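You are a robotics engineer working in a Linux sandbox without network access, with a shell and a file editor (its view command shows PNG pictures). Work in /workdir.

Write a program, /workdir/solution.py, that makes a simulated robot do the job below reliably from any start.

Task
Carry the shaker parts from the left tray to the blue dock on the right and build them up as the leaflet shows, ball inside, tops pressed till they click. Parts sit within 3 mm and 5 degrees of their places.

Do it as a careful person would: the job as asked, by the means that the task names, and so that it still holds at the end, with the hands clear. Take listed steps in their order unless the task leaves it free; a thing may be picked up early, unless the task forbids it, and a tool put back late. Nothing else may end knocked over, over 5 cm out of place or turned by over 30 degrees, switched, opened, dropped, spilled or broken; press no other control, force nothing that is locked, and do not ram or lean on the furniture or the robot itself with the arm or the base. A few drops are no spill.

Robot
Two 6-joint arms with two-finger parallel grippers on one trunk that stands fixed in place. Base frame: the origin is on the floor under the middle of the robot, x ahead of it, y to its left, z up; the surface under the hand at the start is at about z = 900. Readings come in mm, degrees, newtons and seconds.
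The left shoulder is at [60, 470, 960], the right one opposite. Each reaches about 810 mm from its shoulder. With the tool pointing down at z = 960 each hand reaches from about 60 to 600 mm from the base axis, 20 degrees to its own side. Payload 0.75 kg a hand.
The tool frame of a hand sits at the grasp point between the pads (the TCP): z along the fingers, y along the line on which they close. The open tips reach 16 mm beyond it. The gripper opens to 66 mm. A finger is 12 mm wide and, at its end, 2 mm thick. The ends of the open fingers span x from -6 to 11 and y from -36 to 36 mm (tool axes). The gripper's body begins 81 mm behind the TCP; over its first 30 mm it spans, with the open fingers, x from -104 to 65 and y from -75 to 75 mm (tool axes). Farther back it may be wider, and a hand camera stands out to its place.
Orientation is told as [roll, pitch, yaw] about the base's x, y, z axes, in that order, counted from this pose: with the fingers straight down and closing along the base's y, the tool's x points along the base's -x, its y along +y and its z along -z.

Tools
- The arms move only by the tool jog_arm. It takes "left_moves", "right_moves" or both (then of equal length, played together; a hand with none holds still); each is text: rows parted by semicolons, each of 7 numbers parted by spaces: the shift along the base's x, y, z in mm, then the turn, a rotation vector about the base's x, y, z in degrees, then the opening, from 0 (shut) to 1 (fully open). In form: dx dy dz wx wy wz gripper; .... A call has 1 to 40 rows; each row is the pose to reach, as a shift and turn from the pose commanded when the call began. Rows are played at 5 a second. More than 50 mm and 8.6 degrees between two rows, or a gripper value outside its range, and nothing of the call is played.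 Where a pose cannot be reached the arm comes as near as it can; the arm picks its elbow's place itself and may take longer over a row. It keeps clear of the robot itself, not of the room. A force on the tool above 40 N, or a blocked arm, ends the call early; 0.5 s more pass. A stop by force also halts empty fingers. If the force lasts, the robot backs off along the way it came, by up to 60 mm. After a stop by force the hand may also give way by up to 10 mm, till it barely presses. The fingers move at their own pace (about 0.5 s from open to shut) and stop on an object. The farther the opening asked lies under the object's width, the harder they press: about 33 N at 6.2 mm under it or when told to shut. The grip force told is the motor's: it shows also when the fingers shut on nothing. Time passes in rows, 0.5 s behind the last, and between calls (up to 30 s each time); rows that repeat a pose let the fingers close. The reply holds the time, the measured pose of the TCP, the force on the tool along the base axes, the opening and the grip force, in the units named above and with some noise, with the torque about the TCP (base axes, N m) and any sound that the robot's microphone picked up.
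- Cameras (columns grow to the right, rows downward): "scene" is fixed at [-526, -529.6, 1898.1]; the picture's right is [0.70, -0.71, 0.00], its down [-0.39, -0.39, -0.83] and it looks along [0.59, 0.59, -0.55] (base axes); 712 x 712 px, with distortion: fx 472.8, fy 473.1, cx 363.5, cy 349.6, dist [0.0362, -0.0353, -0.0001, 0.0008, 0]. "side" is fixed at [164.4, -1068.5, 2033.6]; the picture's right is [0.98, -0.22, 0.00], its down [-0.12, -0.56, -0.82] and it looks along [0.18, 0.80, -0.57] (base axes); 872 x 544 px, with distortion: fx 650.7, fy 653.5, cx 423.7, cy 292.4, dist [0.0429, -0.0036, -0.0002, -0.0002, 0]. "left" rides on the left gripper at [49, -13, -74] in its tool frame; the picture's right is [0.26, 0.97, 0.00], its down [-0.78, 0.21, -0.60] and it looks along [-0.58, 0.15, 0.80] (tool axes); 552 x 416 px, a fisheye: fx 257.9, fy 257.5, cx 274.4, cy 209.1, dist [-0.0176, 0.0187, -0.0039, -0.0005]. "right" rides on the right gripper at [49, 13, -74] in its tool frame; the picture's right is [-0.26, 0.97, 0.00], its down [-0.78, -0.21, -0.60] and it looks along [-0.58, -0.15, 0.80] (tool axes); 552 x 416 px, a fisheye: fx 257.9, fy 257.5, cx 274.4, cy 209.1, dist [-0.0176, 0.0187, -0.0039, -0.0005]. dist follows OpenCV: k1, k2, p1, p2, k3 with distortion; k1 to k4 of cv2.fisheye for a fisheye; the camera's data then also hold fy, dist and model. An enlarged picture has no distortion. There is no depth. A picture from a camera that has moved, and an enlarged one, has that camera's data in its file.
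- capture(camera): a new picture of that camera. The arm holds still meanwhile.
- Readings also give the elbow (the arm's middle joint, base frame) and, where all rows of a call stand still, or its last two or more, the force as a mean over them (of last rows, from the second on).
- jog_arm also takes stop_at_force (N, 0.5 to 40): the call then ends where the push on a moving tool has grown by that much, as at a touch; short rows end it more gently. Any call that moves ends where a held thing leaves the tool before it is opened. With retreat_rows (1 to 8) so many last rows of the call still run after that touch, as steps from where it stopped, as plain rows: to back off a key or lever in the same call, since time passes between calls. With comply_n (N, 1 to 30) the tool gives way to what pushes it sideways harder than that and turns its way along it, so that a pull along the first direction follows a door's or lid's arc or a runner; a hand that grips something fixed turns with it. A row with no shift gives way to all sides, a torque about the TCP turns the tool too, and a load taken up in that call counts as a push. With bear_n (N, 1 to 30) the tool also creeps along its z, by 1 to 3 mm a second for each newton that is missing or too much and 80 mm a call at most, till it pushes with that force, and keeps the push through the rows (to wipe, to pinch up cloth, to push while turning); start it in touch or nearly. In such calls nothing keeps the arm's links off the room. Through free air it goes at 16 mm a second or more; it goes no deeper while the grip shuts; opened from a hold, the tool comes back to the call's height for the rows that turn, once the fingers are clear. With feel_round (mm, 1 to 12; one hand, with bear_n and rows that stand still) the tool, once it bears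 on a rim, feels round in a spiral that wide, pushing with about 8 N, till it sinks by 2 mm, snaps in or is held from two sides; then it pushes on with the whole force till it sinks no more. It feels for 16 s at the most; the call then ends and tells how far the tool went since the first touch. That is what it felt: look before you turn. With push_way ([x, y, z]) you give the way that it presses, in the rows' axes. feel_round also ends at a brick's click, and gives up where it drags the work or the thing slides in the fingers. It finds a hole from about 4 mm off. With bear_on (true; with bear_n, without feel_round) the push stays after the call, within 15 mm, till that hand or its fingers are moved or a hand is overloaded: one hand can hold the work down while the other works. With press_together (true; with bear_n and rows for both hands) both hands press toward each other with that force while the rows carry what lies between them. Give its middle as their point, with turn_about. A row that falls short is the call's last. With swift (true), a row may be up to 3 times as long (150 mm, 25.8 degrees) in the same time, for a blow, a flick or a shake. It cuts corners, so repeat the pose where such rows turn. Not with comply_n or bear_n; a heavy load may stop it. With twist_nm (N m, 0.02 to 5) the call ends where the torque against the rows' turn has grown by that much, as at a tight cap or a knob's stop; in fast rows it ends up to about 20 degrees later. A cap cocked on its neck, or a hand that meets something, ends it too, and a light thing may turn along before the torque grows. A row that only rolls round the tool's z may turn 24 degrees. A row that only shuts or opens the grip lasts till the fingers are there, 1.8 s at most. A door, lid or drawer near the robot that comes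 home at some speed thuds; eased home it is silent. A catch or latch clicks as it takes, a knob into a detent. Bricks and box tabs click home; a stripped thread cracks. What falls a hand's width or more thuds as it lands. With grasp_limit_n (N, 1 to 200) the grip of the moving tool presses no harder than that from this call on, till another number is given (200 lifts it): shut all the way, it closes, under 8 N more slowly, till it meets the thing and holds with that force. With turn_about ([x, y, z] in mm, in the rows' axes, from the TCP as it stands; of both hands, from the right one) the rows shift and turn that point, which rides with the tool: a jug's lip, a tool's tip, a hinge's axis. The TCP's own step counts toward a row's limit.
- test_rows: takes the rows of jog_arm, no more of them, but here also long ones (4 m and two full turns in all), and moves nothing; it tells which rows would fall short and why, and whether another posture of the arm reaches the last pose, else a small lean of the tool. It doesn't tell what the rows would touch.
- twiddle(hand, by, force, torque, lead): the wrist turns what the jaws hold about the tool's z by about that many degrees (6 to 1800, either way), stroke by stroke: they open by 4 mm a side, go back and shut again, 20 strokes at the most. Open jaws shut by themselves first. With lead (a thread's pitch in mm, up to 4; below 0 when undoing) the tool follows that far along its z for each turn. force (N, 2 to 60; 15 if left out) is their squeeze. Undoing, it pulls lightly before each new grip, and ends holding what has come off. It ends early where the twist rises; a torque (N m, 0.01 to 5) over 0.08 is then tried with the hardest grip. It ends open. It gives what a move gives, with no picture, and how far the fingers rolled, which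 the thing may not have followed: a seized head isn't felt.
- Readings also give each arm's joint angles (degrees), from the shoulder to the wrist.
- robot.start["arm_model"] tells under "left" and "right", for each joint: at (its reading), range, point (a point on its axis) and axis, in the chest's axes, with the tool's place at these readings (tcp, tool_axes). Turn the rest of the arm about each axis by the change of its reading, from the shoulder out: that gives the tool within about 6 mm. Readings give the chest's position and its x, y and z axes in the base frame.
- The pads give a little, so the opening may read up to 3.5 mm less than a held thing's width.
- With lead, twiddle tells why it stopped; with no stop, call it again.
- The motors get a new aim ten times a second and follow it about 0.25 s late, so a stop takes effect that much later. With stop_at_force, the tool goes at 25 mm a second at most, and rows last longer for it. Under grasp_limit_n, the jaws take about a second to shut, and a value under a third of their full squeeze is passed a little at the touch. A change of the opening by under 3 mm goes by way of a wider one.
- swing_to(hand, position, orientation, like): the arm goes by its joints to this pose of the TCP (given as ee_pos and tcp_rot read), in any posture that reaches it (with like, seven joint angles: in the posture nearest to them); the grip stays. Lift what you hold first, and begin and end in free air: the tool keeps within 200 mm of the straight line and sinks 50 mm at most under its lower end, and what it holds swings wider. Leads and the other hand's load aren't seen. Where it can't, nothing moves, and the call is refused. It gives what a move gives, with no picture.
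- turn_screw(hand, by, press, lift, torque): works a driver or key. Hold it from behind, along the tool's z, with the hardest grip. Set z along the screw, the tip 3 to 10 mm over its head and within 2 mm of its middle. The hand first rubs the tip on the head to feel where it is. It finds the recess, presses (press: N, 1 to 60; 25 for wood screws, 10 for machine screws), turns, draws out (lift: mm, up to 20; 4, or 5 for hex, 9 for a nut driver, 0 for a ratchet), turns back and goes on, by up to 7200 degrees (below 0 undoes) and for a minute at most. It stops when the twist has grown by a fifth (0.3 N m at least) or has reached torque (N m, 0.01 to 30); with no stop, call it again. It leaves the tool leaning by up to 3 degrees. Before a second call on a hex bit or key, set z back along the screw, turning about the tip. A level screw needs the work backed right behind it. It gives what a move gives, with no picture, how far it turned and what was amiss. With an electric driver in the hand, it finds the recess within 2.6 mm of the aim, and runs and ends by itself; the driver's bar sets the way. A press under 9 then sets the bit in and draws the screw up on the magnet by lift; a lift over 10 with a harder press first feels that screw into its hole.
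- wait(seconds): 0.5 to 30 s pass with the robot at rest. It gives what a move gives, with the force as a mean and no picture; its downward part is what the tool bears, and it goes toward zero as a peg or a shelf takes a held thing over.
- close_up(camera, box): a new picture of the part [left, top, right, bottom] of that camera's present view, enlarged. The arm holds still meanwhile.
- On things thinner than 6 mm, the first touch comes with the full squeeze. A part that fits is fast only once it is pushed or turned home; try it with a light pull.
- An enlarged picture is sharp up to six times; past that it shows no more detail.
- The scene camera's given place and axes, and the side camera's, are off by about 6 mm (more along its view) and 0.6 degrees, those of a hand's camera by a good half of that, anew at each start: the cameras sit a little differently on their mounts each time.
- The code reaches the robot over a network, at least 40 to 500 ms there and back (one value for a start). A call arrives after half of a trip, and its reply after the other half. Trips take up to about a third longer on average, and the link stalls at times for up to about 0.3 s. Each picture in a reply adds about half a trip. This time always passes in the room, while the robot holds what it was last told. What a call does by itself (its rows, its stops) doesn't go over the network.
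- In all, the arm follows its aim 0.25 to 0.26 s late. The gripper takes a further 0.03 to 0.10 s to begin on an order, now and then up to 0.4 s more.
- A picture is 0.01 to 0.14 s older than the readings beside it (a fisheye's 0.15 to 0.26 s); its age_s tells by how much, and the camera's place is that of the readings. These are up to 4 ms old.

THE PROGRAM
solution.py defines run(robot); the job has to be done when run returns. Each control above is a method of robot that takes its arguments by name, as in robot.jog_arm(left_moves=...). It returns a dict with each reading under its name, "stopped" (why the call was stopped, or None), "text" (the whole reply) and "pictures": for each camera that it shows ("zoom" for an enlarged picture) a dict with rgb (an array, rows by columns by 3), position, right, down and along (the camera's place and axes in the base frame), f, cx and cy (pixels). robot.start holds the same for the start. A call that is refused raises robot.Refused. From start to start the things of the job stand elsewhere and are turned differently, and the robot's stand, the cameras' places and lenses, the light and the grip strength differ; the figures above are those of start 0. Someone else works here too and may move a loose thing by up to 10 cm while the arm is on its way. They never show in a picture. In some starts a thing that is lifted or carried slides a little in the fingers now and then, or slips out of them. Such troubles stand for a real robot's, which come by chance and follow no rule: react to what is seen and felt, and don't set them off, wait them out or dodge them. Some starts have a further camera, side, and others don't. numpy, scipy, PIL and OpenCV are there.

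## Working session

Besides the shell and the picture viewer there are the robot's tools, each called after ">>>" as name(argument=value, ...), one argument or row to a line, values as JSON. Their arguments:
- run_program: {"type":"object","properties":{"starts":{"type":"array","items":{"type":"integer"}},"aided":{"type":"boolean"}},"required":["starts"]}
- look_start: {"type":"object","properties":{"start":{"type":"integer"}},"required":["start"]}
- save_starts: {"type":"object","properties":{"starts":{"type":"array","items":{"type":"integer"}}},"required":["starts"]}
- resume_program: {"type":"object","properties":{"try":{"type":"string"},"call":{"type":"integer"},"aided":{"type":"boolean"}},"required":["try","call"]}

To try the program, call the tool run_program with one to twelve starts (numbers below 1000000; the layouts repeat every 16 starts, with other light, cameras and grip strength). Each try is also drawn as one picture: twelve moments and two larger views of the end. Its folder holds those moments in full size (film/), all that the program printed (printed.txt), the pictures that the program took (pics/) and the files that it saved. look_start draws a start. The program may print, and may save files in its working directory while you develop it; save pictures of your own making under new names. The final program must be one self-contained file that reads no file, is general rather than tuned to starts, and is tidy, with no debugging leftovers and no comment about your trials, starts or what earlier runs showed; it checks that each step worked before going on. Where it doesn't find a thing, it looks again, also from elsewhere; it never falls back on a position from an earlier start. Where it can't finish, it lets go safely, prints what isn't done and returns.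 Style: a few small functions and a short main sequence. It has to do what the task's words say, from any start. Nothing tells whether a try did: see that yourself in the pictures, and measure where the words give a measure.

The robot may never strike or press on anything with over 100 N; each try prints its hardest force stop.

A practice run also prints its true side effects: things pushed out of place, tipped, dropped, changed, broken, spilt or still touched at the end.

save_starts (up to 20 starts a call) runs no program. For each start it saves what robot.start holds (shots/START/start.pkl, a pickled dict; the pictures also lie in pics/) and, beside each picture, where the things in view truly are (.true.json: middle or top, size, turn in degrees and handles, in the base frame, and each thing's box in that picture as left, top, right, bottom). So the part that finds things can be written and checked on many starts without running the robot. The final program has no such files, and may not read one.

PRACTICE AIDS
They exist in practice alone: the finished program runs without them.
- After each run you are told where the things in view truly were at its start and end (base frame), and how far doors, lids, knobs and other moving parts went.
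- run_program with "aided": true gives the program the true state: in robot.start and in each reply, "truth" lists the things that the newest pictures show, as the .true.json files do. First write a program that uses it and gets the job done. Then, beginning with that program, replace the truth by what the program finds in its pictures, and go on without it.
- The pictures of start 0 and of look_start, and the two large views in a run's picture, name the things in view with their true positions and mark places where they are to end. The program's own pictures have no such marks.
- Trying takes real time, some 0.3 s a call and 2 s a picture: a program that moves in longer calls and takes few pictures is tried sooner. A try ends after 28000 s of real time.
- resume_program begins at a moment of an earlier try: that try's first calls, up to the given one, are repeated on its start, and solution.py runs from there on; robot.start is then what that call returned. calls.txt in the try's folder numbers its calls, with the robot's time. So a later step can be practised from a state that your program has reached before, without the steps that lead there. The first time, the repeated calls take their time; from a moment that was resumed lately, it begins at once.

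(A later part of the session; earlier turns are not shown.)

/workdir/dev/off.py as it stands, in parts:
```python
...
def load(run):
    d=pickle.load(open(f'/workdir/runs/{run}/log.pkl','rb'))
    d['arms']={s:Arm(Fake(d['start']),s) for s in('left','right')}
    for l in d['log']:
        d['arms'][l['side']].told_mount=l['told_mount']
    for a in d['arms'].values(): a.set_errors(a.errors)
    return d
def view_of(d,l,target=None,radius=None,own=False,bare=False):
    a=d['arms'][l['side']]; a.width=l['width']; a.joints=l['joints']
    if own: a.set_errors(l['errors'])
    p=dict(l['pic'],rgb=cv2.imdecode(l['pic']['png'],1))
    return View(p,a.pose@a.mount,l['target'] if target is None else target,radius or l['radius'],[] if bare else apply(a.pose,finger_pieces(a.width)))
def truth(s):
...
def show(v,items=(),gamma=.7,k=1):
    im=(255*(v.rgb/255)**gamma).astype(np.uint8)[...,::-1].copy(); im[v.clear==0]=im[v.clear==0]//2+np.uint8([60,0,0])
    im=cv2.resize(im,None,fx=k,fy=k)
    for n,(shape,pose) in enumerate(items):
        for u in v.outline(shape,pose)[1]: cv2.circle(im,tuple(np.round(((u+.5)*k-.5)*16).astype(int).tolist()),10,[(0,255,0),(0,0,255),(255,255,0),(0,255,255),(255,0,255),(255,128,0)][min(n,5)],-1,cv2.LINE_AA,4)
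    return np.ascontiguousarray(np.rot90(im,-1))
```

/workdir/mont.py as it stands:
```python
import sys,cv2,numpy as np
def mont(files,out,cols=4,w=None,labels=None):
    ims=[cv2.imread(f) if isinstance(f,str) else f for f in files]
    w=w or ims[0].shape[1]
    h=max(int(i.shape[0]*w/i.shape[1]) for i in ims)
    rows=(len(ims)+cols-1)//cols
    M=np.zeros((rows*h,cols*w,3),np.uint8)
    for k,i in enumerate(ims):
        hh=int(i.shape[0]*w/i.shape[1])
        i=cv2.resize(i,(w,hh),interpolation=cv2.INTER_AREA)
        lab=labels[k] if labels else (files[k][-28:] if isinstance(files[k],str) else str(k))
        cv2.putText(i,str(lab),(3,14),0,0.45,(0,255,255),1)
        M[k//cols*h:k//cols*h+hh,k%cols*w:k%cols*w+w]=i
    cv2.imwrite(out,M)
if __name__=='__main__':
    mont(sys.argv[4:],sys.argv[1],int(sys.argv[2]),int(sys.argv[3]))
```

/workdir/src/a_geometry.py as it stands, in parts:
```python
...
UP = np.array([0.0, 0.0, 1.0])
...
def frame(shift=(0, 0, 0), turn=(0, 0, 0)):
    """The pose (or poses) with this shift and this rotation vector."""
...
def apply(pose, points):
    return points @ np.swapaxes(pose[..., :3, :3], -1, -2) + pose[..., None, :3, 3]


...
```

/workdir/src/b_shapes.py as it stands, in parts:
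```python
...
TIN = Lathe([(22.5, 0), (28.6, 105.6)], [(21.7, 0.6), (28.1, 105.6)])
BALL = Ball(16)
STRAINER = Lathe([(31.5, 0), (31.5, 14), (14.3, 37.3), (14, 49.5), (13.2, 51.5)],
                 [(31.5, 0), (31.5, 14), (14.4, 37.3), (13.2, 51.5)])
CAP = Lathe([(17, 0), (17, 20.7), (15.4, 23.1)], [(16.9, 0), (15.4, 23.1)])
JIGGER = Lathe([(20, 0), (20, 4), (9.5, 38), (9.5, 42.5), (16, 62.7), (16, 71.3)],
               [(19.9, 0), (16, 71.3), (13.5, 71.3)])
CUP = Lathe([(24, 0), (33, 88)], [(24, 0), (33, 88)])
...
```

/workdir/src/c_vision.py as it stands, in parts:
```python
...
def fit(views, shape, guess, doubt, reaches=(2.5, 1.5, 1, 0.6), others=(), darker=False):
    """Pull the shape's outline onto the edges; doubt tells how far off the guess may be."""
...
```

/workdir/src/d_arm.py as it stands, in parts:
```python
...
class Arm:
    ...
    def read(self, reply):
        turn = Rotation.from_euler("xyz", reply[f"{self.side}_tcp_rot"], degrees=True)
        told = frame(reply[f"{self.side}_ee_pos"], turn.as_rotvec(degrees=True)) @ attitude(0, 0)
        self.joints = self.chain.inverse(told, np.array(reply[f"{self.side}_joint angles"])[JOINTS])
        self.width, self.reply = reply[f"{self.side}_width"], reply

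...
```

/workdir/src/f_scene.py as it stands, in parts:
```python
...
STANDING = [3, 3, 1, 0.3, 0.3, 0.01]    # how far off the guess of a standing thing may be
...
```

>>> run_program(
  starts=[4,6,10,11,14],
  aided=true,
)

```text
start 4: the program ran to its end; ended at 190 s after 230 calls; force stops 0; side effects: none; picture: runs/012_start4/film.png
truly, at the start (base frame, mm): shaker tin middle [360.0, 380.0, 957.0], turned -90.0 degrees; chilling ball middle [456.0, 403.0, 920.0], turned -147.0 degrees; copper jigger middle [534.0, 162.0, 935.0], turned -84.0 degrees; strainer top middle [372.0, 227.0, 930.0], turned 91.0 degrees; shaker cap middle [285.0, 202.0, 911.0], turned 43.0 degrees; plastic cup middle [400.0, 510.0, 944.0], turned -90.0 degrees; shaker dock middle [420.0, -370.0, 920.0], turned -90.0 degrees; drying tray middle [405.0, 285.0, 906.0], turned -90.0 degrees; plastic cup middle [510.0, 510.0, 944.0], turned 10.0 degrees; plastic cup middle [360.0, 610.0, 944.0], turned 60.0 degrees; plastic cup middle [470.0, 600.0, 944.0], turned -40.0 degrees; lane five send button middle [629.0, -494.0, 902.0], slid to -0.0 (shut 0.0, open 2.0); sponge middle [370.0, -810.0, 916.0]; lane two send button middle [621.0, 202.0, 902.0], slid to -0.0 (shut 0.0, open 2.0); lane one send button middle [650.0, 437.0, 902.0], slid to -0.0 (shut 0.0, open 2.0)
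truly, at the end (base frame, mm): shaker tin middle [360.0, 380.0, 957.0], turned -90.0 degrees; chilling ball middle [456.0, 403.0, 920.0], turned -147.0 degrees; copper jigger middle [534.0, 162.0, 935.0], turned -84.0 degrees; strainer top middle [372.0, 227.0, 930.0], turned 91.0 degrees; shaker cap middle [285.0, 202.0, 911.0], turned 43.0 degrees; plastic cup middle [400.0, 510.0, 944.0], turned -90.0 degrees; plastic cup middle [360.0, 610.0, 944.0], turned 60.0 degrees; shaker dock middle [420.0, -370.0, 920.0], turned -90.0 degrees; plastic cup middle [470.0, 600.0, 944.0], turned -40.0 degrees; plastic cup middle [510.0, 510.0, 944.0], turned 10.0 degrees; drying tray middle [405.0, 285.0, 906.0], turned -90.0 degrees; tall glass middle [400.0, 740.0, 975.0], turned -90.0 degrees; lid middle [580.0, 750.0, 1129.0], turned -70.0 degrees
truly, parts that move: lane five send button slides from 0 (shut) to 2 (open) mm: -0 at the start, -0 to -0 on the way, -0 at the end; lane two send button slides from 0 (shut) to 2 (open) mm: -0 at the start, -0 to -0 on the way, -0 at the end; lane one send button slides from 0 (shut) to 2 (open) mm: -0 at the start, -0 to -0 on the way, -0 at the end; lane four send button slides from 0 (shut) to 2 (open) mm: -0 at the start, -0 to -0 on the way, -0 at the end; lane three send button slides from 0 (shut) to 2 (open) mm: -0 at the start, -0 to -0 on the way, -0 at the end; lane six send button slides from 0 (shut) to 2 (open) mm: -0 at the start, -0 to -0 on the way, -0 at the end

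start 6: the program ran to its end; ended at 227 s after 250 calls; force stops 0; side effects: none; picture: runs/012_start6/film.png
truly, at the start (base frame, mm): shaker tin middle [573.0, 245.0, 953.0], turned 57.0 degrees; chilling ball middle [438.0, 339.0, 920.0], turned -12.0 degrees; copper jigger middle [288.0, 140.0, 935.0], turned -180.0 degrees; strainer top middle [417.0, 52.0, 926.0], turned -171.0 degrees; shaker cap middle [528.0, 337.0, 911.0], turned -56.0 degrees; tall glass middle [400.0, 690.0, 975.0], turned -90.0 degrees; plastic cup middle [360.0, 560.0, 944.0], turned 60.0 degrees; lid middle [580.0, 700.0, 1129.0], turned -70.0 degrees; orange juice bottle middle [580.0, 700.0, 1016.0], turned -70.0 degrees; plastic cup middle [470.0, 550.0, 944.0], turned -40.0 degrees; plastic cup middle [400.0, 460.0, 944.0], turned -90.0 degrees; drying tray middle [405.0, 235.0, 906.0], turned -90.0 degrees; lane three send button middle [607.0, -80.0, 902.0], slid to -0.0 (shut 0.0, open 2.0); shaker dock middle [420.0, -420.0, 920.0], turned -90.0 degrees; jigger middle [600.0, 580.0, 944.0], turned -90.0 degrees; plastic cup middle [510.0, 460.0, 944.0], turned 10.0 degrees
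truly, at the end (base frame, mm): shaker tin middle [573.0, 245.0, 953.0], turned 57.0 degrees; chilling ball middle [438.0, 339.0, 920.0], turned -12.0 degrees; copper jigger middle [288.0, 140.0, 935.0], turned -180.0 degrees; strainer top middle [417.0, 52.0, 926.0], turned -171.0 degrees; shaker cap middle [528.0, 337.0, 911.0], turned -56.0 degrees; plastic cup middle [400.0, 460.0, 944.0], turned -90.0 degrees; plastic cup middle [360.0, 560.0, 944.0], turned 60.0 degrees; shaker dock middle [420.0, -420.0, 920.0], turned -90.0 degrees; plastic cup middle [470.0, 550.0, 944.0], turned -40.0 degrees; plastic cup middle [510.0, 460.0, 944.0], turned 10.0 degrees; drying tray middle [405.0, 235.0, 906.0], turned -90.0 degrees; tall glass middle [400.0, 690.0, 975.0], turned -90.0 degrees
truly, parts that move: lane three send button slides from 0 (shut) to 2 (open) mm: -0 at the start, -0 to -0 on the way, -0 at the end; lane four send button slides from 0 (shut) to 2 (open) mm: -0 at the start, -0 to -0 on the way, -0 at the end; lane five send button slides from 0 (shut) to 2 (open) mm: -0 at the start, -0 to -0 on the way, -0 at the end; lane two send button slides from 0 (shut) to 2 (open) mm: -0 at the start, -0 to -0 on the way, -0 at the end; lane one send button slides from 0 (shut) to 2 (open) mm: -0 at the start, -0 to -0 on the way, -0 at the end

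start 10: the program ran to its end; ended at 205 s after 221 calls; force stops 0; side effects: none; picture: runs/012_start10/film.png
truly, at the start (base frame, mm): shaker tin middle [475.0, 257.0, 957.0], turned -111.0 degrees; chilling ball middle [574.0, 243.0, 920.0], turned 158.0 degrees; copper jigger middle [553.0, 13.0, 935.0], turned 98.0 degrees; strainer top middle [418.0, 80.0, 930.0], turned -111.0 degrees; shaker cap middle [513.0, 143.0, 915.0], turned -161.0 degrees; drying tray middle [483.0, 152.0, 906.0], turned -111.0 degrees; plastic cup middle [450.0, 410.0, 944.0], turned -90.0 degrees; plastic cup middle [410.0, 510.0, 944.0], turned 60.0 degrees; plastic cup middle [560.0, 410.0, 944.0], turned 10.0 degrees; plastic cup middle [520.0, 500.0, 944.0], turned -40.0 degrees; lane three send button middle [657.0, -130.0, 902.0], slid to -0.0 (shut 0.0, open 2.0); lane two send button middle [671.0, 102.0, 902.0], slid to -0.0 (shut 0.0, open 2.0)
truly, at the end (base frame, mm): shaker tin middle [475.0, 257.0, 957.0], turned -111.0 degrees; chilling ball middle [574.0, 243.0, 920.0], turned 158.0 degrees; copper jigger middle [553.0, 13.0, 935.0], turned 98.0 degrees; strainer top middle [418.0, 80.0, 930.0], turned -111.0 degrees; shaker cap middle [513.0, 143.0, 915.0], turned -161.0 degrees; plastic cup middle [450.0, 410.0, 944.0], turned -90.0 degrees; plastic cup middle [410.0, 510.0, 944.0], turned 60.0 degrees; plastic cup middle [520.0, 500.0, 944.0], turned -40.0 degrees; plastic cup middle [560.0, 410.0, 944.0], turned 10.0 degrees; shaker dock middle [470.0, -470.0, 920.0], turned -90.0 degrees; tall glass middle [450.0, 640.0, 975.0], turned -90.0 degrees; drying tray middle [483.0, 152.0, 906.0], turned -111.0 degrees; lid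 middle [630.0, 650.0, 1129.0], turned -70.0 degrees; jigger middle [650.0, 530.0, 944.0], turned -90.0 degrees
truly, parts that move: lane three send button slides from 0 (shut) to 2 (open) mm: -0 at the start, -0 to -0 on the way, -0 at the end; lane two send button slides from 0 (shut) to 2 (open) mm: -0 at the start, -0 to -0 on the way, -0 at the end; lane four send button slides from 0 (shut) to 2 (open) mm: -0 at the start, -0 to -0 on the way, -0 at the end; lane five send button slides from 0 (shut) to 2 (open) mm: -0 at the start, -0 to -0 on the way, -0 at the end; lane one send button slides from 0 (shut) to 2 (open) mm: -0 at the start, -0 to -0 on the way, -0 at the end

start 11: the program ran to its end; ended at 233 s after 226 calls; force stops 0; side effects: none; picture: runs/012_start11/film.png
truly, at the start (base frame, mm): shaker tin middle [324.0, 387.0, 957.0], turned 34.0 degrees; chilling ball middle [524.0, 407.0, 916.0], turned -58.0 degrees; copper jigger middle [319.0, 70.0, 935.0], turned -126.0 degrees; strainer top middle [313.0, 270.0, 930.0], turned 103.0 degrees; shaker cap middle [418.0, 314.0, 915.0], turned -22.0 degrees; drying tray middle [346.0, 341.0, 906.0], turned -90.0 degrees; shaker dock middle [370.0, -320.0, 920.0], turned -90.0 degrees; plastic cup middle [350.0, 560.0, 944.0], turned -90.0 degrees; lane two send button middle [571.0, 252.0, 902.0], slid to -0.0 (shut 0.0, open 2.0); plastic cup middle [460.0, 560.0, 944.0], turned 10.0 degrees; sponge middle [320.0, -760.0, 916.0]; lane five send button middle [579.0, -444.0, 902.0], slid to -0.0 (shut 0.0, open 2.0); plastic cup middle [310.0, 660.0, 944.0], turned 60.0 degrees; plastic cup middle [420.0, 650.0, 944.0], turned -40.0 degrees; lane one send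 button middle [600.0, 487.0, 902.0], slid to -0.0 (shut 0.0, open 2.0); lane three send button middle [557.0, 20.0, 902.0], slid to -0.0 (shut 0.0, open 2.0)
truly, at the end (base frame, mm): shaker tin middle [324.0, 387.0, 957.0], turned 34.0 degrees; chilling ball middle [524.0, 407.0, 916.0], turned -58.0 degrees; copper jigger middle [319.0, 70.0, 935.0], turned -126.0 degrees; strainer top middle [313.0, 270.0, 930.0], turned 103.0 degrees; shaker cap middle [418.0, 314.0, 915.0], turned -22.0 degrees; plastic cup middle [350.0, 560.0, 944.0], turned -90.0 degrees; plastic cup middle [310.0, 660.0, 944.0], turned 60.0 degrees; drying tray middle [346.0, 341.0, 906.0], turned -90.0 degrees; shaker dock middle [370.0, -320.0, 920.0], turned -90.0 degrees; plastic cup middle [460.0, 560.0, 944.0], turned 10.0 degrees; plastic cup middle [420.0, 650.0, 944.0], turned -40.0 degrees; tall glass middle [350.0, 790.0, 975.0], turned -90.0 degrees; lid middle [530.0, 800.0, 1129.0], turned -70.0 degrees; sponge middle [320.0, -760.0, 916.0]
truly, parts that move: lane two send button slides from 0 (shut) to 2 (open) mm: -0 at the start, -0 to -0 on the way, -0 at the end; lane five send button slides from 0 (shut) to 2 (open) mm: -0 at the start, -0 to -0 on the way, -0 at the end; lane one send button slides from 0 (shut) to 2 (open) mm: -0 at the start, -0 to -0 on the way, -0 at the end; lane three send button slides from 0 (shut) to 2 (open) mm: -0 at the start, -0 to -0 on the way, -0 at the end; lane four send button slides from 0 (shut) to 2 (open) mm: -0 at the start, -0 to -0 on the way, -0 at the end; lane six send button slides from 0 (shut) to 2 (open) mm: -0 at the start, -0 to -0 on the way, -0 at the end

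start 14: the program ran to its end; ended at 282 s after 234 calls; force stops 0; side effects: none; picture: runs/012_start14/film.png
truly, at the start (base frame, mm): shaker tin middle [386.0, 380.0, 957.0], turned -172.0 degrees; chilling ball middle [554.0, 337.0, 916.0], turned -53.0 degrees; copper jigger middle [472.0, 89.0, 935.0], turned -81.0 degrees; strainer top middle [382.0, 235.0, 930.0], turned -104.0 degrees; shaker cap middle [541.0, 183.0, 911.0], turned -36.0 degrees; shaker dock middle [420.0, -370.0, 920.0], turned -90.0 degrees; drying tray middle [403.0, 289.0, 906.0], turned -90.0 degrees; plastic cup middle [400.0, 510.0, 944.0], turned -90.0 degrees; plastic cup middle [510.0, 510.0, 944.0], turned 10.0 degrees; plastic cup middle [360.0, 610.0, 944.0], turned 60.0 degrees; lane five send button middle [629.0, -494.0, 902.0], slid to -0.0 (shut 0.0, open 2.0); sponge middle [370.0, -810.0, 916.0]; plastic cup middle [470.0, 600.0, 944.0], turned -40.0 degrees
truly, at the end (base frame, mm): shaker tin middle [386.0, 380.0, 957.0], turned -172.0 degrees; chilling ball middle [554.0, 337.0, 916.0], turned -53.0 degrees; copper jigger middle [472.0, 89.0, 935.0], turned -81.0 degrees; strainer top middle [382.0, 235.0, 930.0], turned -104.0 degrees; shaker cap middle [541.0, 183.0, 911.0], turned -36.0 degrees; plastic cup middle [400.0, 510.0, 944.0], turned -90.0 degrees; plastic cup middle [360.0, 610.0, 944.0], turned 60.0 degrees; shaker dock middle [420.0, -370.0, 920.0], turned -90.0 degrees; plastic cup middle [470.0, 600.0, 944.0], turned -40.0 degrees; plastic cup middle [510.0, 510.0, 944.0], turned 10.0 degrees; drying tray middle [403.0, 289.0, 906.0], turned -90.0 degrees; tall glass middle [400.0, 740.0, 975.0], turned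 -90.0 degrees; lid middle [580.0, 750.0, 1129.0], turned -70.0 degrees
truly, parts that move: lane five send button slides from 0 (shut) to 2 (open) mm: -0 at the start, -0 to -0 on the way, -0 at the end; lane four send button slides from 0 (shut) to 2 (open) mm: -0 at the start, -0 to -0 on the way, -0 at the end; lane three send button slides from 0 (shut) to 2 (open) mm: -0 at the start, -0 to -0 on the way, -0 at the end; lane six send button slides from 0 (shut) to 2 (open) mm: -0 at the start, -0 to -0 on the way, -0 at the end; lane two send button slides from 0 (shut) to 2 (open) mm: -0 at the start, -0 to -0 on the way, -0 at the end; lane one send button slides from 0 (shut) to 2 (open) mm: -0 at the start, -0 to -0 on the way, -0 at the end
```

```bash
cd /workdir; ls runs | tail -5
```

```text
012_start10
012_start11
012_start14
012_start4
012_start6
```

```bash
cd /workdir && rm -f v/*.png; cat > dev/cand.py <<'E'
exec(open('/workdir/dev/off.py').read())
N=['shaker tin','cup','strainer top','copper jigger','shaker cap','chilling ball']; SH=(TIN, CUP, STRAINER, JIGGER, CAP, BALL)
def cands():
  for s in(4,6,10,11,14):
    d=load(f'012_start{s}'); T=truth(s); x=d['x']; dk={10:(470,-470)}.get(s) or T['shaker dock']['centre'][:2]
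    G=frame((*x[36:38],900),x[38]*UP)@inv(frame((*dk,900)))
    tr=[(n,apply(G,np.array([T[n]['centre']]))[0]) for n in N if n!='cup']+[('cup',apply(G,np.array([[dk[0]+a,dk[1]+b,0]]))[0]) for a,b in((-20,880),(90,880),(-60,980),(50,970))]
    for l in d['log']:
        if 'cand' in l:
            e,m=min((norm(l['spot'][:2]-p[:2]),n) for n,p in tr); n=N[l['cand']]
            yield s,d,l,('T' if m==n and e<10 else m.split()[-1] if e<45 else '-')
E
cat > dev/t.py <<'E'
exec(open('/workdir/dev/cand.py').read())
R={}; ims=[];labs=[]
for s,d,l,kind in cands():
    v=view_of(d,l,own=True); sh=SH[l['cand']]; f=fit([v],sh,frame(l['spot']),STANDING,(3,2,1.5,1,.6))
    R.setdefault((l['cand'],kind),[]).append((f.match,l['score']))
    if (kind=='T' and f.match<.55 and sh is not CUP) or (kind!='T' and f.match>.45): ims.append(show(v,[(sh,f.pose)])); labs.append(f"{s} {N[l['cand']]} {kind} {f.match:.2f}")
for k in sorted(R):
    a=np.array(R[k]); print(N[k[0]],k[1],len(a),np.percentile(a[:,0],[0,10,50,90,100]),np.percentile(a[:,1],[0,10,50,90,100]))
print(len(ims)); mont(ims[:35],'v/a.png',7,280,labs)
E
python dev/t.py
```

```text
shaker tin - 5 [0.19 0.2  0.28 0.32 0.33] [0.35 0.36 0.38 0.43 0.45]
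shaker tin T 14 [0.62 0.67 0.78 0.91 0.93] [0.36 0.38 0.66 0.76 0.78]
shaker tin ball 2 [0.17 0.18 0.22 0.25 0.26] [0.37 0.38 0.39 0.4  0.41]
shaker tin cap 1 [0.3 0.3 0.3 0.3 0.3] [0.35 0.35 0.35 0.35 0.35]
shaker tin cup 40 [0.25 0.38 0.42 0.5  0.55] [0.36 0.4  0.47 0.52 0.6 ]
shaker tin jigger 1 [0.48 0.48 0.48 0.48 0.48] [0.42 0.42 0.42 0.42 0.42]
cup - 4 [0.19 0.19 0.22 0.32 0.36] [0.36 0.36 0.39 0.4  0.41]
cup T 45 [0.43 0.52 0.61 0.71 0.88] [0.38 0.46 0.65 0.71 0.78]
cup ball 3 [0.2  0.21 0.25 0.29 0.3 ] [0.38 0.38 0.41 0.41 0.42]
cup tin 11 [0.2  0.21 0.25 0.34 0.5 ] [0.35 0.37 0.45 0.52 0.57]
cup top 2 [0.29 0.3  0.34 0.38 0.39] [0.43 0.44 0.44 0.45 0.45]
strainer top - 1 [0.14 0.14 0.14 0.14 0.14] [0.4 0.4 0.4 0.4 0.4]
strainer top T 15 [0.64 0.7  0.78 0.84 0.85] [0.43 0.48 0.66 0.74 0.75]
strainer top ball 4 [0.14 0.17 0.22 0.27 0.28] [0.36 0.36 0.38 0.4  0.4 ]
strainer top cap 7 [0.14 0.14 0.17 0.23 0.25] [0.35 0.36 0.38 0.41 0.42]
strainer top jigger 3 [0.13 0.13 0.15 0.18 0.18] [0.36 0.36 0.38 0.4  0.41]
strainer top tin 1 [0.23 0.23 0.23 0.23 0.23] [0.37 0.37 0.37 0.37 0.37]
copper jigger - 6 [0.1  0.12 0.19 0.22 0.22] [0.37 0.37 0.39 0.45 0.48]
copper jigger T 12 [0.82 0.87 0.94 0.96 0.96] [0.7  0.79 0.85 0.88 0.9 ]
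copper jigger ball 5 [0.2  0.21 0.28 0.31 0.31] [0.35 0.35 0.36 0.42 0.43]
copper jigger cap 4 [0.28 0.28 0.3  0.36 0.38] [0.38 0.38 0.38 0.42 0.44]
copper jigger cup 5 [0.19 0.2  0.21 0.29 0.3 ] [0.36 0.4  0.46 0.48 0.48]
copper jigger jigger 4 [0.26 0.26 0.26 0.33 0.36] [0.37 0.38 0.43 0.49 0.5 ]
copper jigger tin 1 [0.19 0.19 0.19 0.19 0.19] [0.39 0.39 0.39 0.39 0.39]
copper jigger top 5 [0.15 0.16 0.21 0.23 0.23] [0.36 0.36 0.38 0.41 0.41]
shaker cap - 76 [0.06 0.13 0.21 0.34 0.46] [0.35 0.36 0.39 0.56 0.66]
shaker cap T 14 [0.75 0.76 0.82 0.88 0.88] [0.43 0.51 0.73 0.85 0.91]
shaker cap ball 15 [0.19 0.23 0.32 0.36 0.39] [0.35 0.43 0.57 0.65 0.71]
shaker cap cap 1 [0.28 0.28 0.28 0.28 0.28] [0.42 0.42 0.42 0.42 0.42]
shaker cap cup 28 [0.17 0.24 0.31 0.37 0.42] [0.35 0.36 0.39 0.43 0.45]
shaker cap jigger 15 [0.13 0.19 0.31 0.39 0.4 ] [0.35 0.38 0.46 0.62 0.64]
shaker cap tin 4 [0.07 0.09 0.2  0.27 0.27] [0.37 0.37 0.39 0.42 0.42]
shaker cap top 22 [0.06 0.16 0.37 0.53 0.72] [0.36 0.37 0.44 0.53 0.57]
chilling ball - 80 [0.08 0.11 0.27 0.39 0.57] [0.35 0.36 0.45 0.52 0.67]
chilling ball T 13 [0.17 0.54 0.89 0.95 0.96] [0.43 0.49 0.67 0.76 0.83]
chilling ball ball 1 [0.26 0.26 0.26 0.26 0.26] [0.35 0.35 0.35 0.35 0.35]
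chilling ball cap 15 [0.24 0.36 0.54 0.67 0.73] [0.36 0.42 0.65 0.82 0.9 ]
chilling ball cup 44 [0.15 0.2  0.3  0.38 0.47] [0.35 0.36 0.39 0.48 0.57]
chilling ball jigger 18 [0.18 0.3  0.36 0.45 0.52] [0.36 0.42 0.53 0.89 0.91]
chilling ball tin 9 [0.16 0.17 0.19 0.28 0.28] [0.36 0.36 0.41 0.44 0.45]
chilling ball top 20 [0.13 0.22 0.41 0.68 0.81] [0.36 0.38 0.49 0.64 0.76]
42
```

View /workdir/v/a.png

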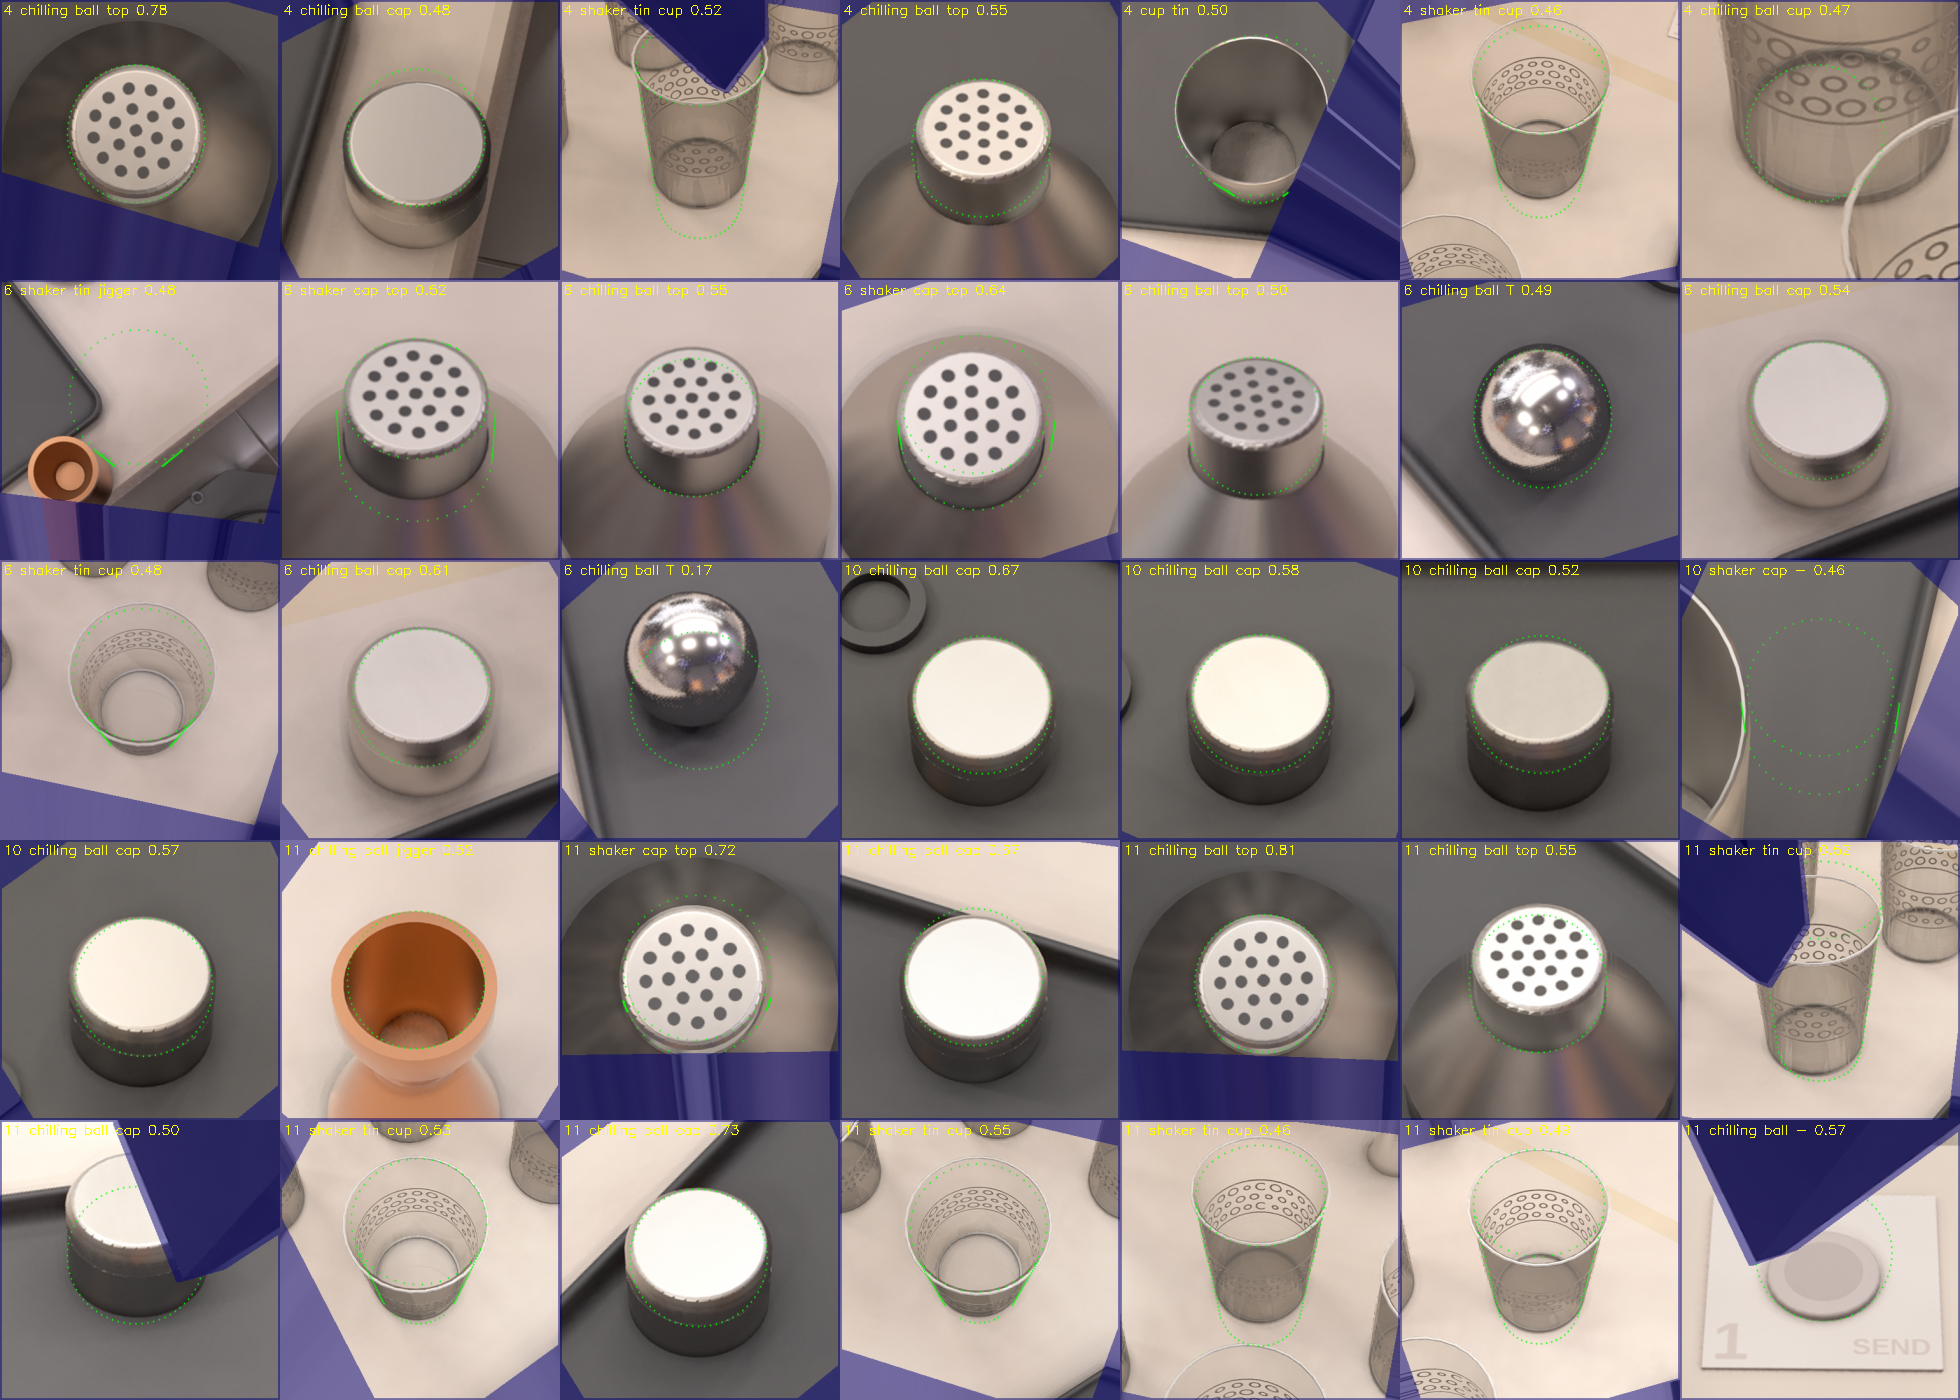

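```bash
cd /workdir && ls && wc -l src/*.py dev/*.py && cat src/a_geometry.py src/b_shapes.py
```

```text
dev
lay.py
mont.py
pics
runs
shots
solution.py
src
start0
v
   87 src/a_geometry.py
  133 src/b_shapes.py
  192 src/c_vision.py
  197 src/d_arm.py
   58 src/e_calibration.py
  109 src/f_scene.py
   31 dev/an1.py
   55 dev/an2.py
   63 dev/base.py
   54 dev/cal.py
   41 dev/cal2.py
   20 dev/caltest.py
   11 dev/cand.py
   16 dev/det.py
   21 dev/exp1.py
   36 dev/exp2.py
   36 dev/exp3.py
   39 dev/exp4.py
   11 dev/exp5.py
   88 dev/fitlib.py
   27 dev/hooks.py
   37 dev/off.py
   33 dev/prof.py
    9 dev/t.py
 1404 total
"""Build the cocktail shaker in its dock.

Both arms first calibrate themselves on the tray and the dock with their hand cameras. Each part is
then found by its outline, set down between the arms by the left hand, and built in by the right.
Lengths are in mm, angles in degrees, poses are 4 x 4 matrices in the base frame.
"""
from dataclasses import dataclass
from functools import cached_property
from itertools import product

import cv2
import numpy as np
from numpy.linalg import inv, norm
from scipy.optimize import least_squares
from scipy.spatial.transform import Rotation

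COUNTER = 900.0
FULL_OPEN = 66.0
UP = np.array([0.0, 0.0, 1.0])


class Trouble(Exception):
    """A step did not work."""


# ---------------------------------------------------------------- poses

def frame(shift=(0, 0, 0), turn=(0, 0, 0)):
    """The pose (or poses) with this shift and this rotation vector."""
    shift, turn = np.broadcast_arrays(np.asarray(shift, float), np.radians(turn))
    pose = np.tile(np.eye(4), shift.shape[:-1] + (1, 1))
    pose[..., :3, :3] = Rotation.from_rotvec(turn.copy()).as_matrix()
    pose[..., :3, 3] = shift
    return pose


def gap(pose, origin):
    """Shift and rotation vector, along the base axes, that lead from origin to pose."""
    turn = Rotation.from_matrix(pose[..., :3, :3] @ np.swapaxes(origin[..., :3, :3], -1, -2))
    return np.concatenate([place(pose) - place(origin), turn.as_rotvec(degrees=True)], -1)


def moved(pose, step):
    """The pose after a shift and a turn about its own origin, both along the base axes."""
    step = np.asarray(step, float)
    return frame(place(pose) + step[..., :3], step[..., 3:]) @ frame(-place(pose)) @ pose


def between(start, end, count):
    return moved(start, np.outer(np.linspace(0, 1, count), gap(end, start)))


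def place(pose):
    return pose[..., :3, 3]


def raised(pose, height):
    return frame(UP * height) @ pose


def apply(pose, points):
    return points @ np.swapaxes(pose[..., :3, :3], -1, -2) + pose[..., None, :3, 3]


def unit(vectors):
    return vectors / (norm(vectors, axis=-1, keepdims=True) + 1e-12)


def bearing(vector):
    return np.degrees(np.arctan2(vector[..., 1], vector[..., 0]))


def lean(pose):
    """Angle between the pose's z axis and the vertical."""
    return np.degrees(np.arccos(np.clip(pose[..., 2, 2], -1, 1)))


def attitude(heading, tilt):
    """A tool that points down, leaning toward the heading by tilt, its jaws closing level."""
    return (frame(turn=np.multiply.outer(heading, UP))
            @ frame(turn=np.multiply.outer(180 - np.asarray(tilt), [0, 1, 0])))


def grid(*axes):
    return np.stack(np.meshgrid(*axes, indexing="ij"), -1).reshape(-1, len(axes)).astype(float)


# ---------------------------------------------------------------- shapes

def circle(radius, height, count, centre=(0, 0)):
    """Points and tangents of a level circle."""
    angle = np.arange(count) * 2 * np.pi / count
    out = np.c_[np.cos(angle), np.sin(angle), 0 * angle]
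    return radius * out + [*centre, height], np.cross(UP, out)


def segment(start, end, count):
    """Points and tangents of a straight edge, short of its corners."""
    points = start + np.outer(np.linspace(0.08, 0.92, count), end - start)
    return points, np.tile(unit(end - start), (count, 1))


def joined(curves):
    return [np.concatenate(column) for column in zip(*curves)]


class Lathe:
    """A round body: its profile as (radius, height) from the foot up, and its sharp rings."""

    def __init__(self, profile, rings=()):
        self.radii, self.heights = np.array(profile, float).T
        self.radius, self.height = self.radii.max(), self.heights[-1]
        self.rings = [circle(r, z, 48) for r, z in rings]
        self.middle, self.size = frame(UP * self.height / 2), np.hypot(self.radius, self.height / 2)
        self.points = joined(circle(r, z, 10) for r, z in profile)[0]

    def radius_at(self, z):
        return np.interp(z, self.heights, self.radii)

    def distance(self, points):
        z = points[..., 2]
        beside = norm(points[..., :2], axis=-1) - self.radius_at(z)
        return np.maximum(beside, abs(z - self.height / 2) - self.height / 2)

    def hides(self, points, eye, margin=-0.3):
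        """Which of the points the body hides from the eye."""
        z = np.union1d(self.heights, np.linspace(0, self.height, 16))
        share = (z - points[:, 2:]) / (eye[2] - points[:, 2:] + 1e-6)
        crossing = points[:, None, :2] + share[..., None] * (eye[:2] - points[:, None, :2])
        inside = norm(crossing, axis=2) < self.radius_at(z) + margin
        return (inside & (share > 1e-4) & (share < 1)).any(1)

    def flanks(self, eye):
        """The lines along which the eye's rays graze the body."""
        z = np.linspace(0.02, 0.98, 25) * self.height
        r, slope = self.radius_at(z), (self.radius_at(z + 0.1) - self.radius_at(z - 0.1)) / 0.2
        cosine = (r + slope * (eye[2] - z)) / (norm(eye[:2]) + 1e-6)
        z, r, slope, cosine = (column[abs(cosine) < 1] for column in (z, r, slope, cosine))
        for side in (-1, 1):
            angle = np.arctan2(eye[1], eye[0]) + side * np.arccos(cosine)
            out = np.c_[np.cos(angle), np.sin(angle), 0 * angle]
            yield r[:, None] * out + z[:, None] * UP, unit(slope[:, None] * out + UP)

    def outline(self, eye):
        """Points and tangents of the edges that show from the eye, all in the body's frame."""
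        points, tangents = joined([*self.rings, *self.flanks(eye)])
        shown = ~self.hides(points, eye)
        return points[shown], tangents[shown]


class Ball(Lathe):
    def __init__(self, radius):
        angle = np.linspace(0, np.pi, 13)
        super().__init__(radius * np.c_[np.sin(angle), 1 - np.cos(angle)])

    def outline(self, eye):
        centre = UP * self.radius
        depth = self.radius ** 2 / norm(eye - centre)
        points, tangents = circle(np.sqrt(self.radius ** 2 - depth ** 2), depth, 72)
        facing = aimed(centre, eye)
        return apply(facing, points), tangents @ facing[:3, :3].T


class Slab:
    """A dark rectangular plate with rounded edges, and the rings that stand on it."""

    def __init__(self, size, rounding, rings=()):
        self.half, self.height, self.rounding = np.array(size[:2]) / 2, size[2], rounding
        self.radius = norm(self.half)
        self.rings = [circle(r, z, 36, centre) for centre, r, z in rings]

    def beyond(self, points):
        """How far outside the plate's border the points lie."""
        return (abs(points[..., :2]) - self.half).max(-1)

    def far_sides(self, eye):
        for out in np.array([[1, 0, 0], [0, 1, 0], [-1, 0, 0], [0, -1, 0]]):
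            reach, along = abs(out[:2]) @ self.half, np.cross(UP, out) * [*self.half, 0]
            if eye @ out < reach:
                core = (reach - self.rounding) * out + (self.height - self.rounding) * UP
                edge = core + self.rounding * unit(np.cross(along, eye - core))
                yield segment(edge - along, edge + along, 40)

    def outline(self, eye):
        return joined([*self.far_sides(eye), *self.rings])


class Fingertips:
    """The edges of the open fingers, as the hand's own camera sees them."""

    EDGES = np.array([[(-1.1, 0.25, 16), (-15.25, 4.05, -24)], [(-1.1, 0.25, 16), (8.4, 0.25, 16)],
                      [(8.4, 2.35, 16), (14.6, 14.75, -14)]]) + [0, FULL_OPEN / 2, 0]

    def outline(self, _):
        return joined(segment(*edge * [1, side, 1], 16) for edge in self.EDGES for side in (-1, 1))


def aimed(eye, target):
    """A pose at the eye whose z axis points at the target."""
    way = unit(target - eye)
    return frame(eye) @ attitude(bearing(way), np.degrees(np.arccos(-way[2])))


SHAKER_SEAT, JIGGER_SEAT = (0, 32), (0, -45)
SEAT_FLOOR = 16.0
TRAY_FLOOR = 4.0
TIN = Lathe([(22.5, 0), (28.6, 105.6)], [(21.7, 0.6), (28.1, 105.6)])
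BALL = Ball(16)
STRAINER = Lathe([(31.5, 0), (31.5, 14), (14.3, 37.3), (14, 49.5), (13.2, 51.5)],
                 [(31.5, 0), (31.5, 14), (14.4, 37.3), (13.2, 51.5)])
CAP = Lathe([(17, 0), (17, 20.7), (15.4, 23.1)], [(16.9, 0), (15.4, 23.1)])
JIGGER = Lathe([(20, 0), (20, 4), (9.5, 38), (9.5, 42.5), (16, 62.7), (16, 71.3)],
               [(19.9, 0), (16, 71.3), (13.5, 71.3)])
CUP = Lathe([(24, 0), (33, 88)], [(24, 0), (33, 88)])
FINGERTIPS = Fingertips()
TRAY = Slab((190, 270, 12), 1.0)
DOCK = Slab((100, 170, 16), 2.0, [(SHAKER_SEAT, 27, 40), (SHAKER_SEAT, 32, 40),
                                  (JIGGER_SEAT, 22.25, 25), (JIGGER_SEAT, 26, 25)])
```

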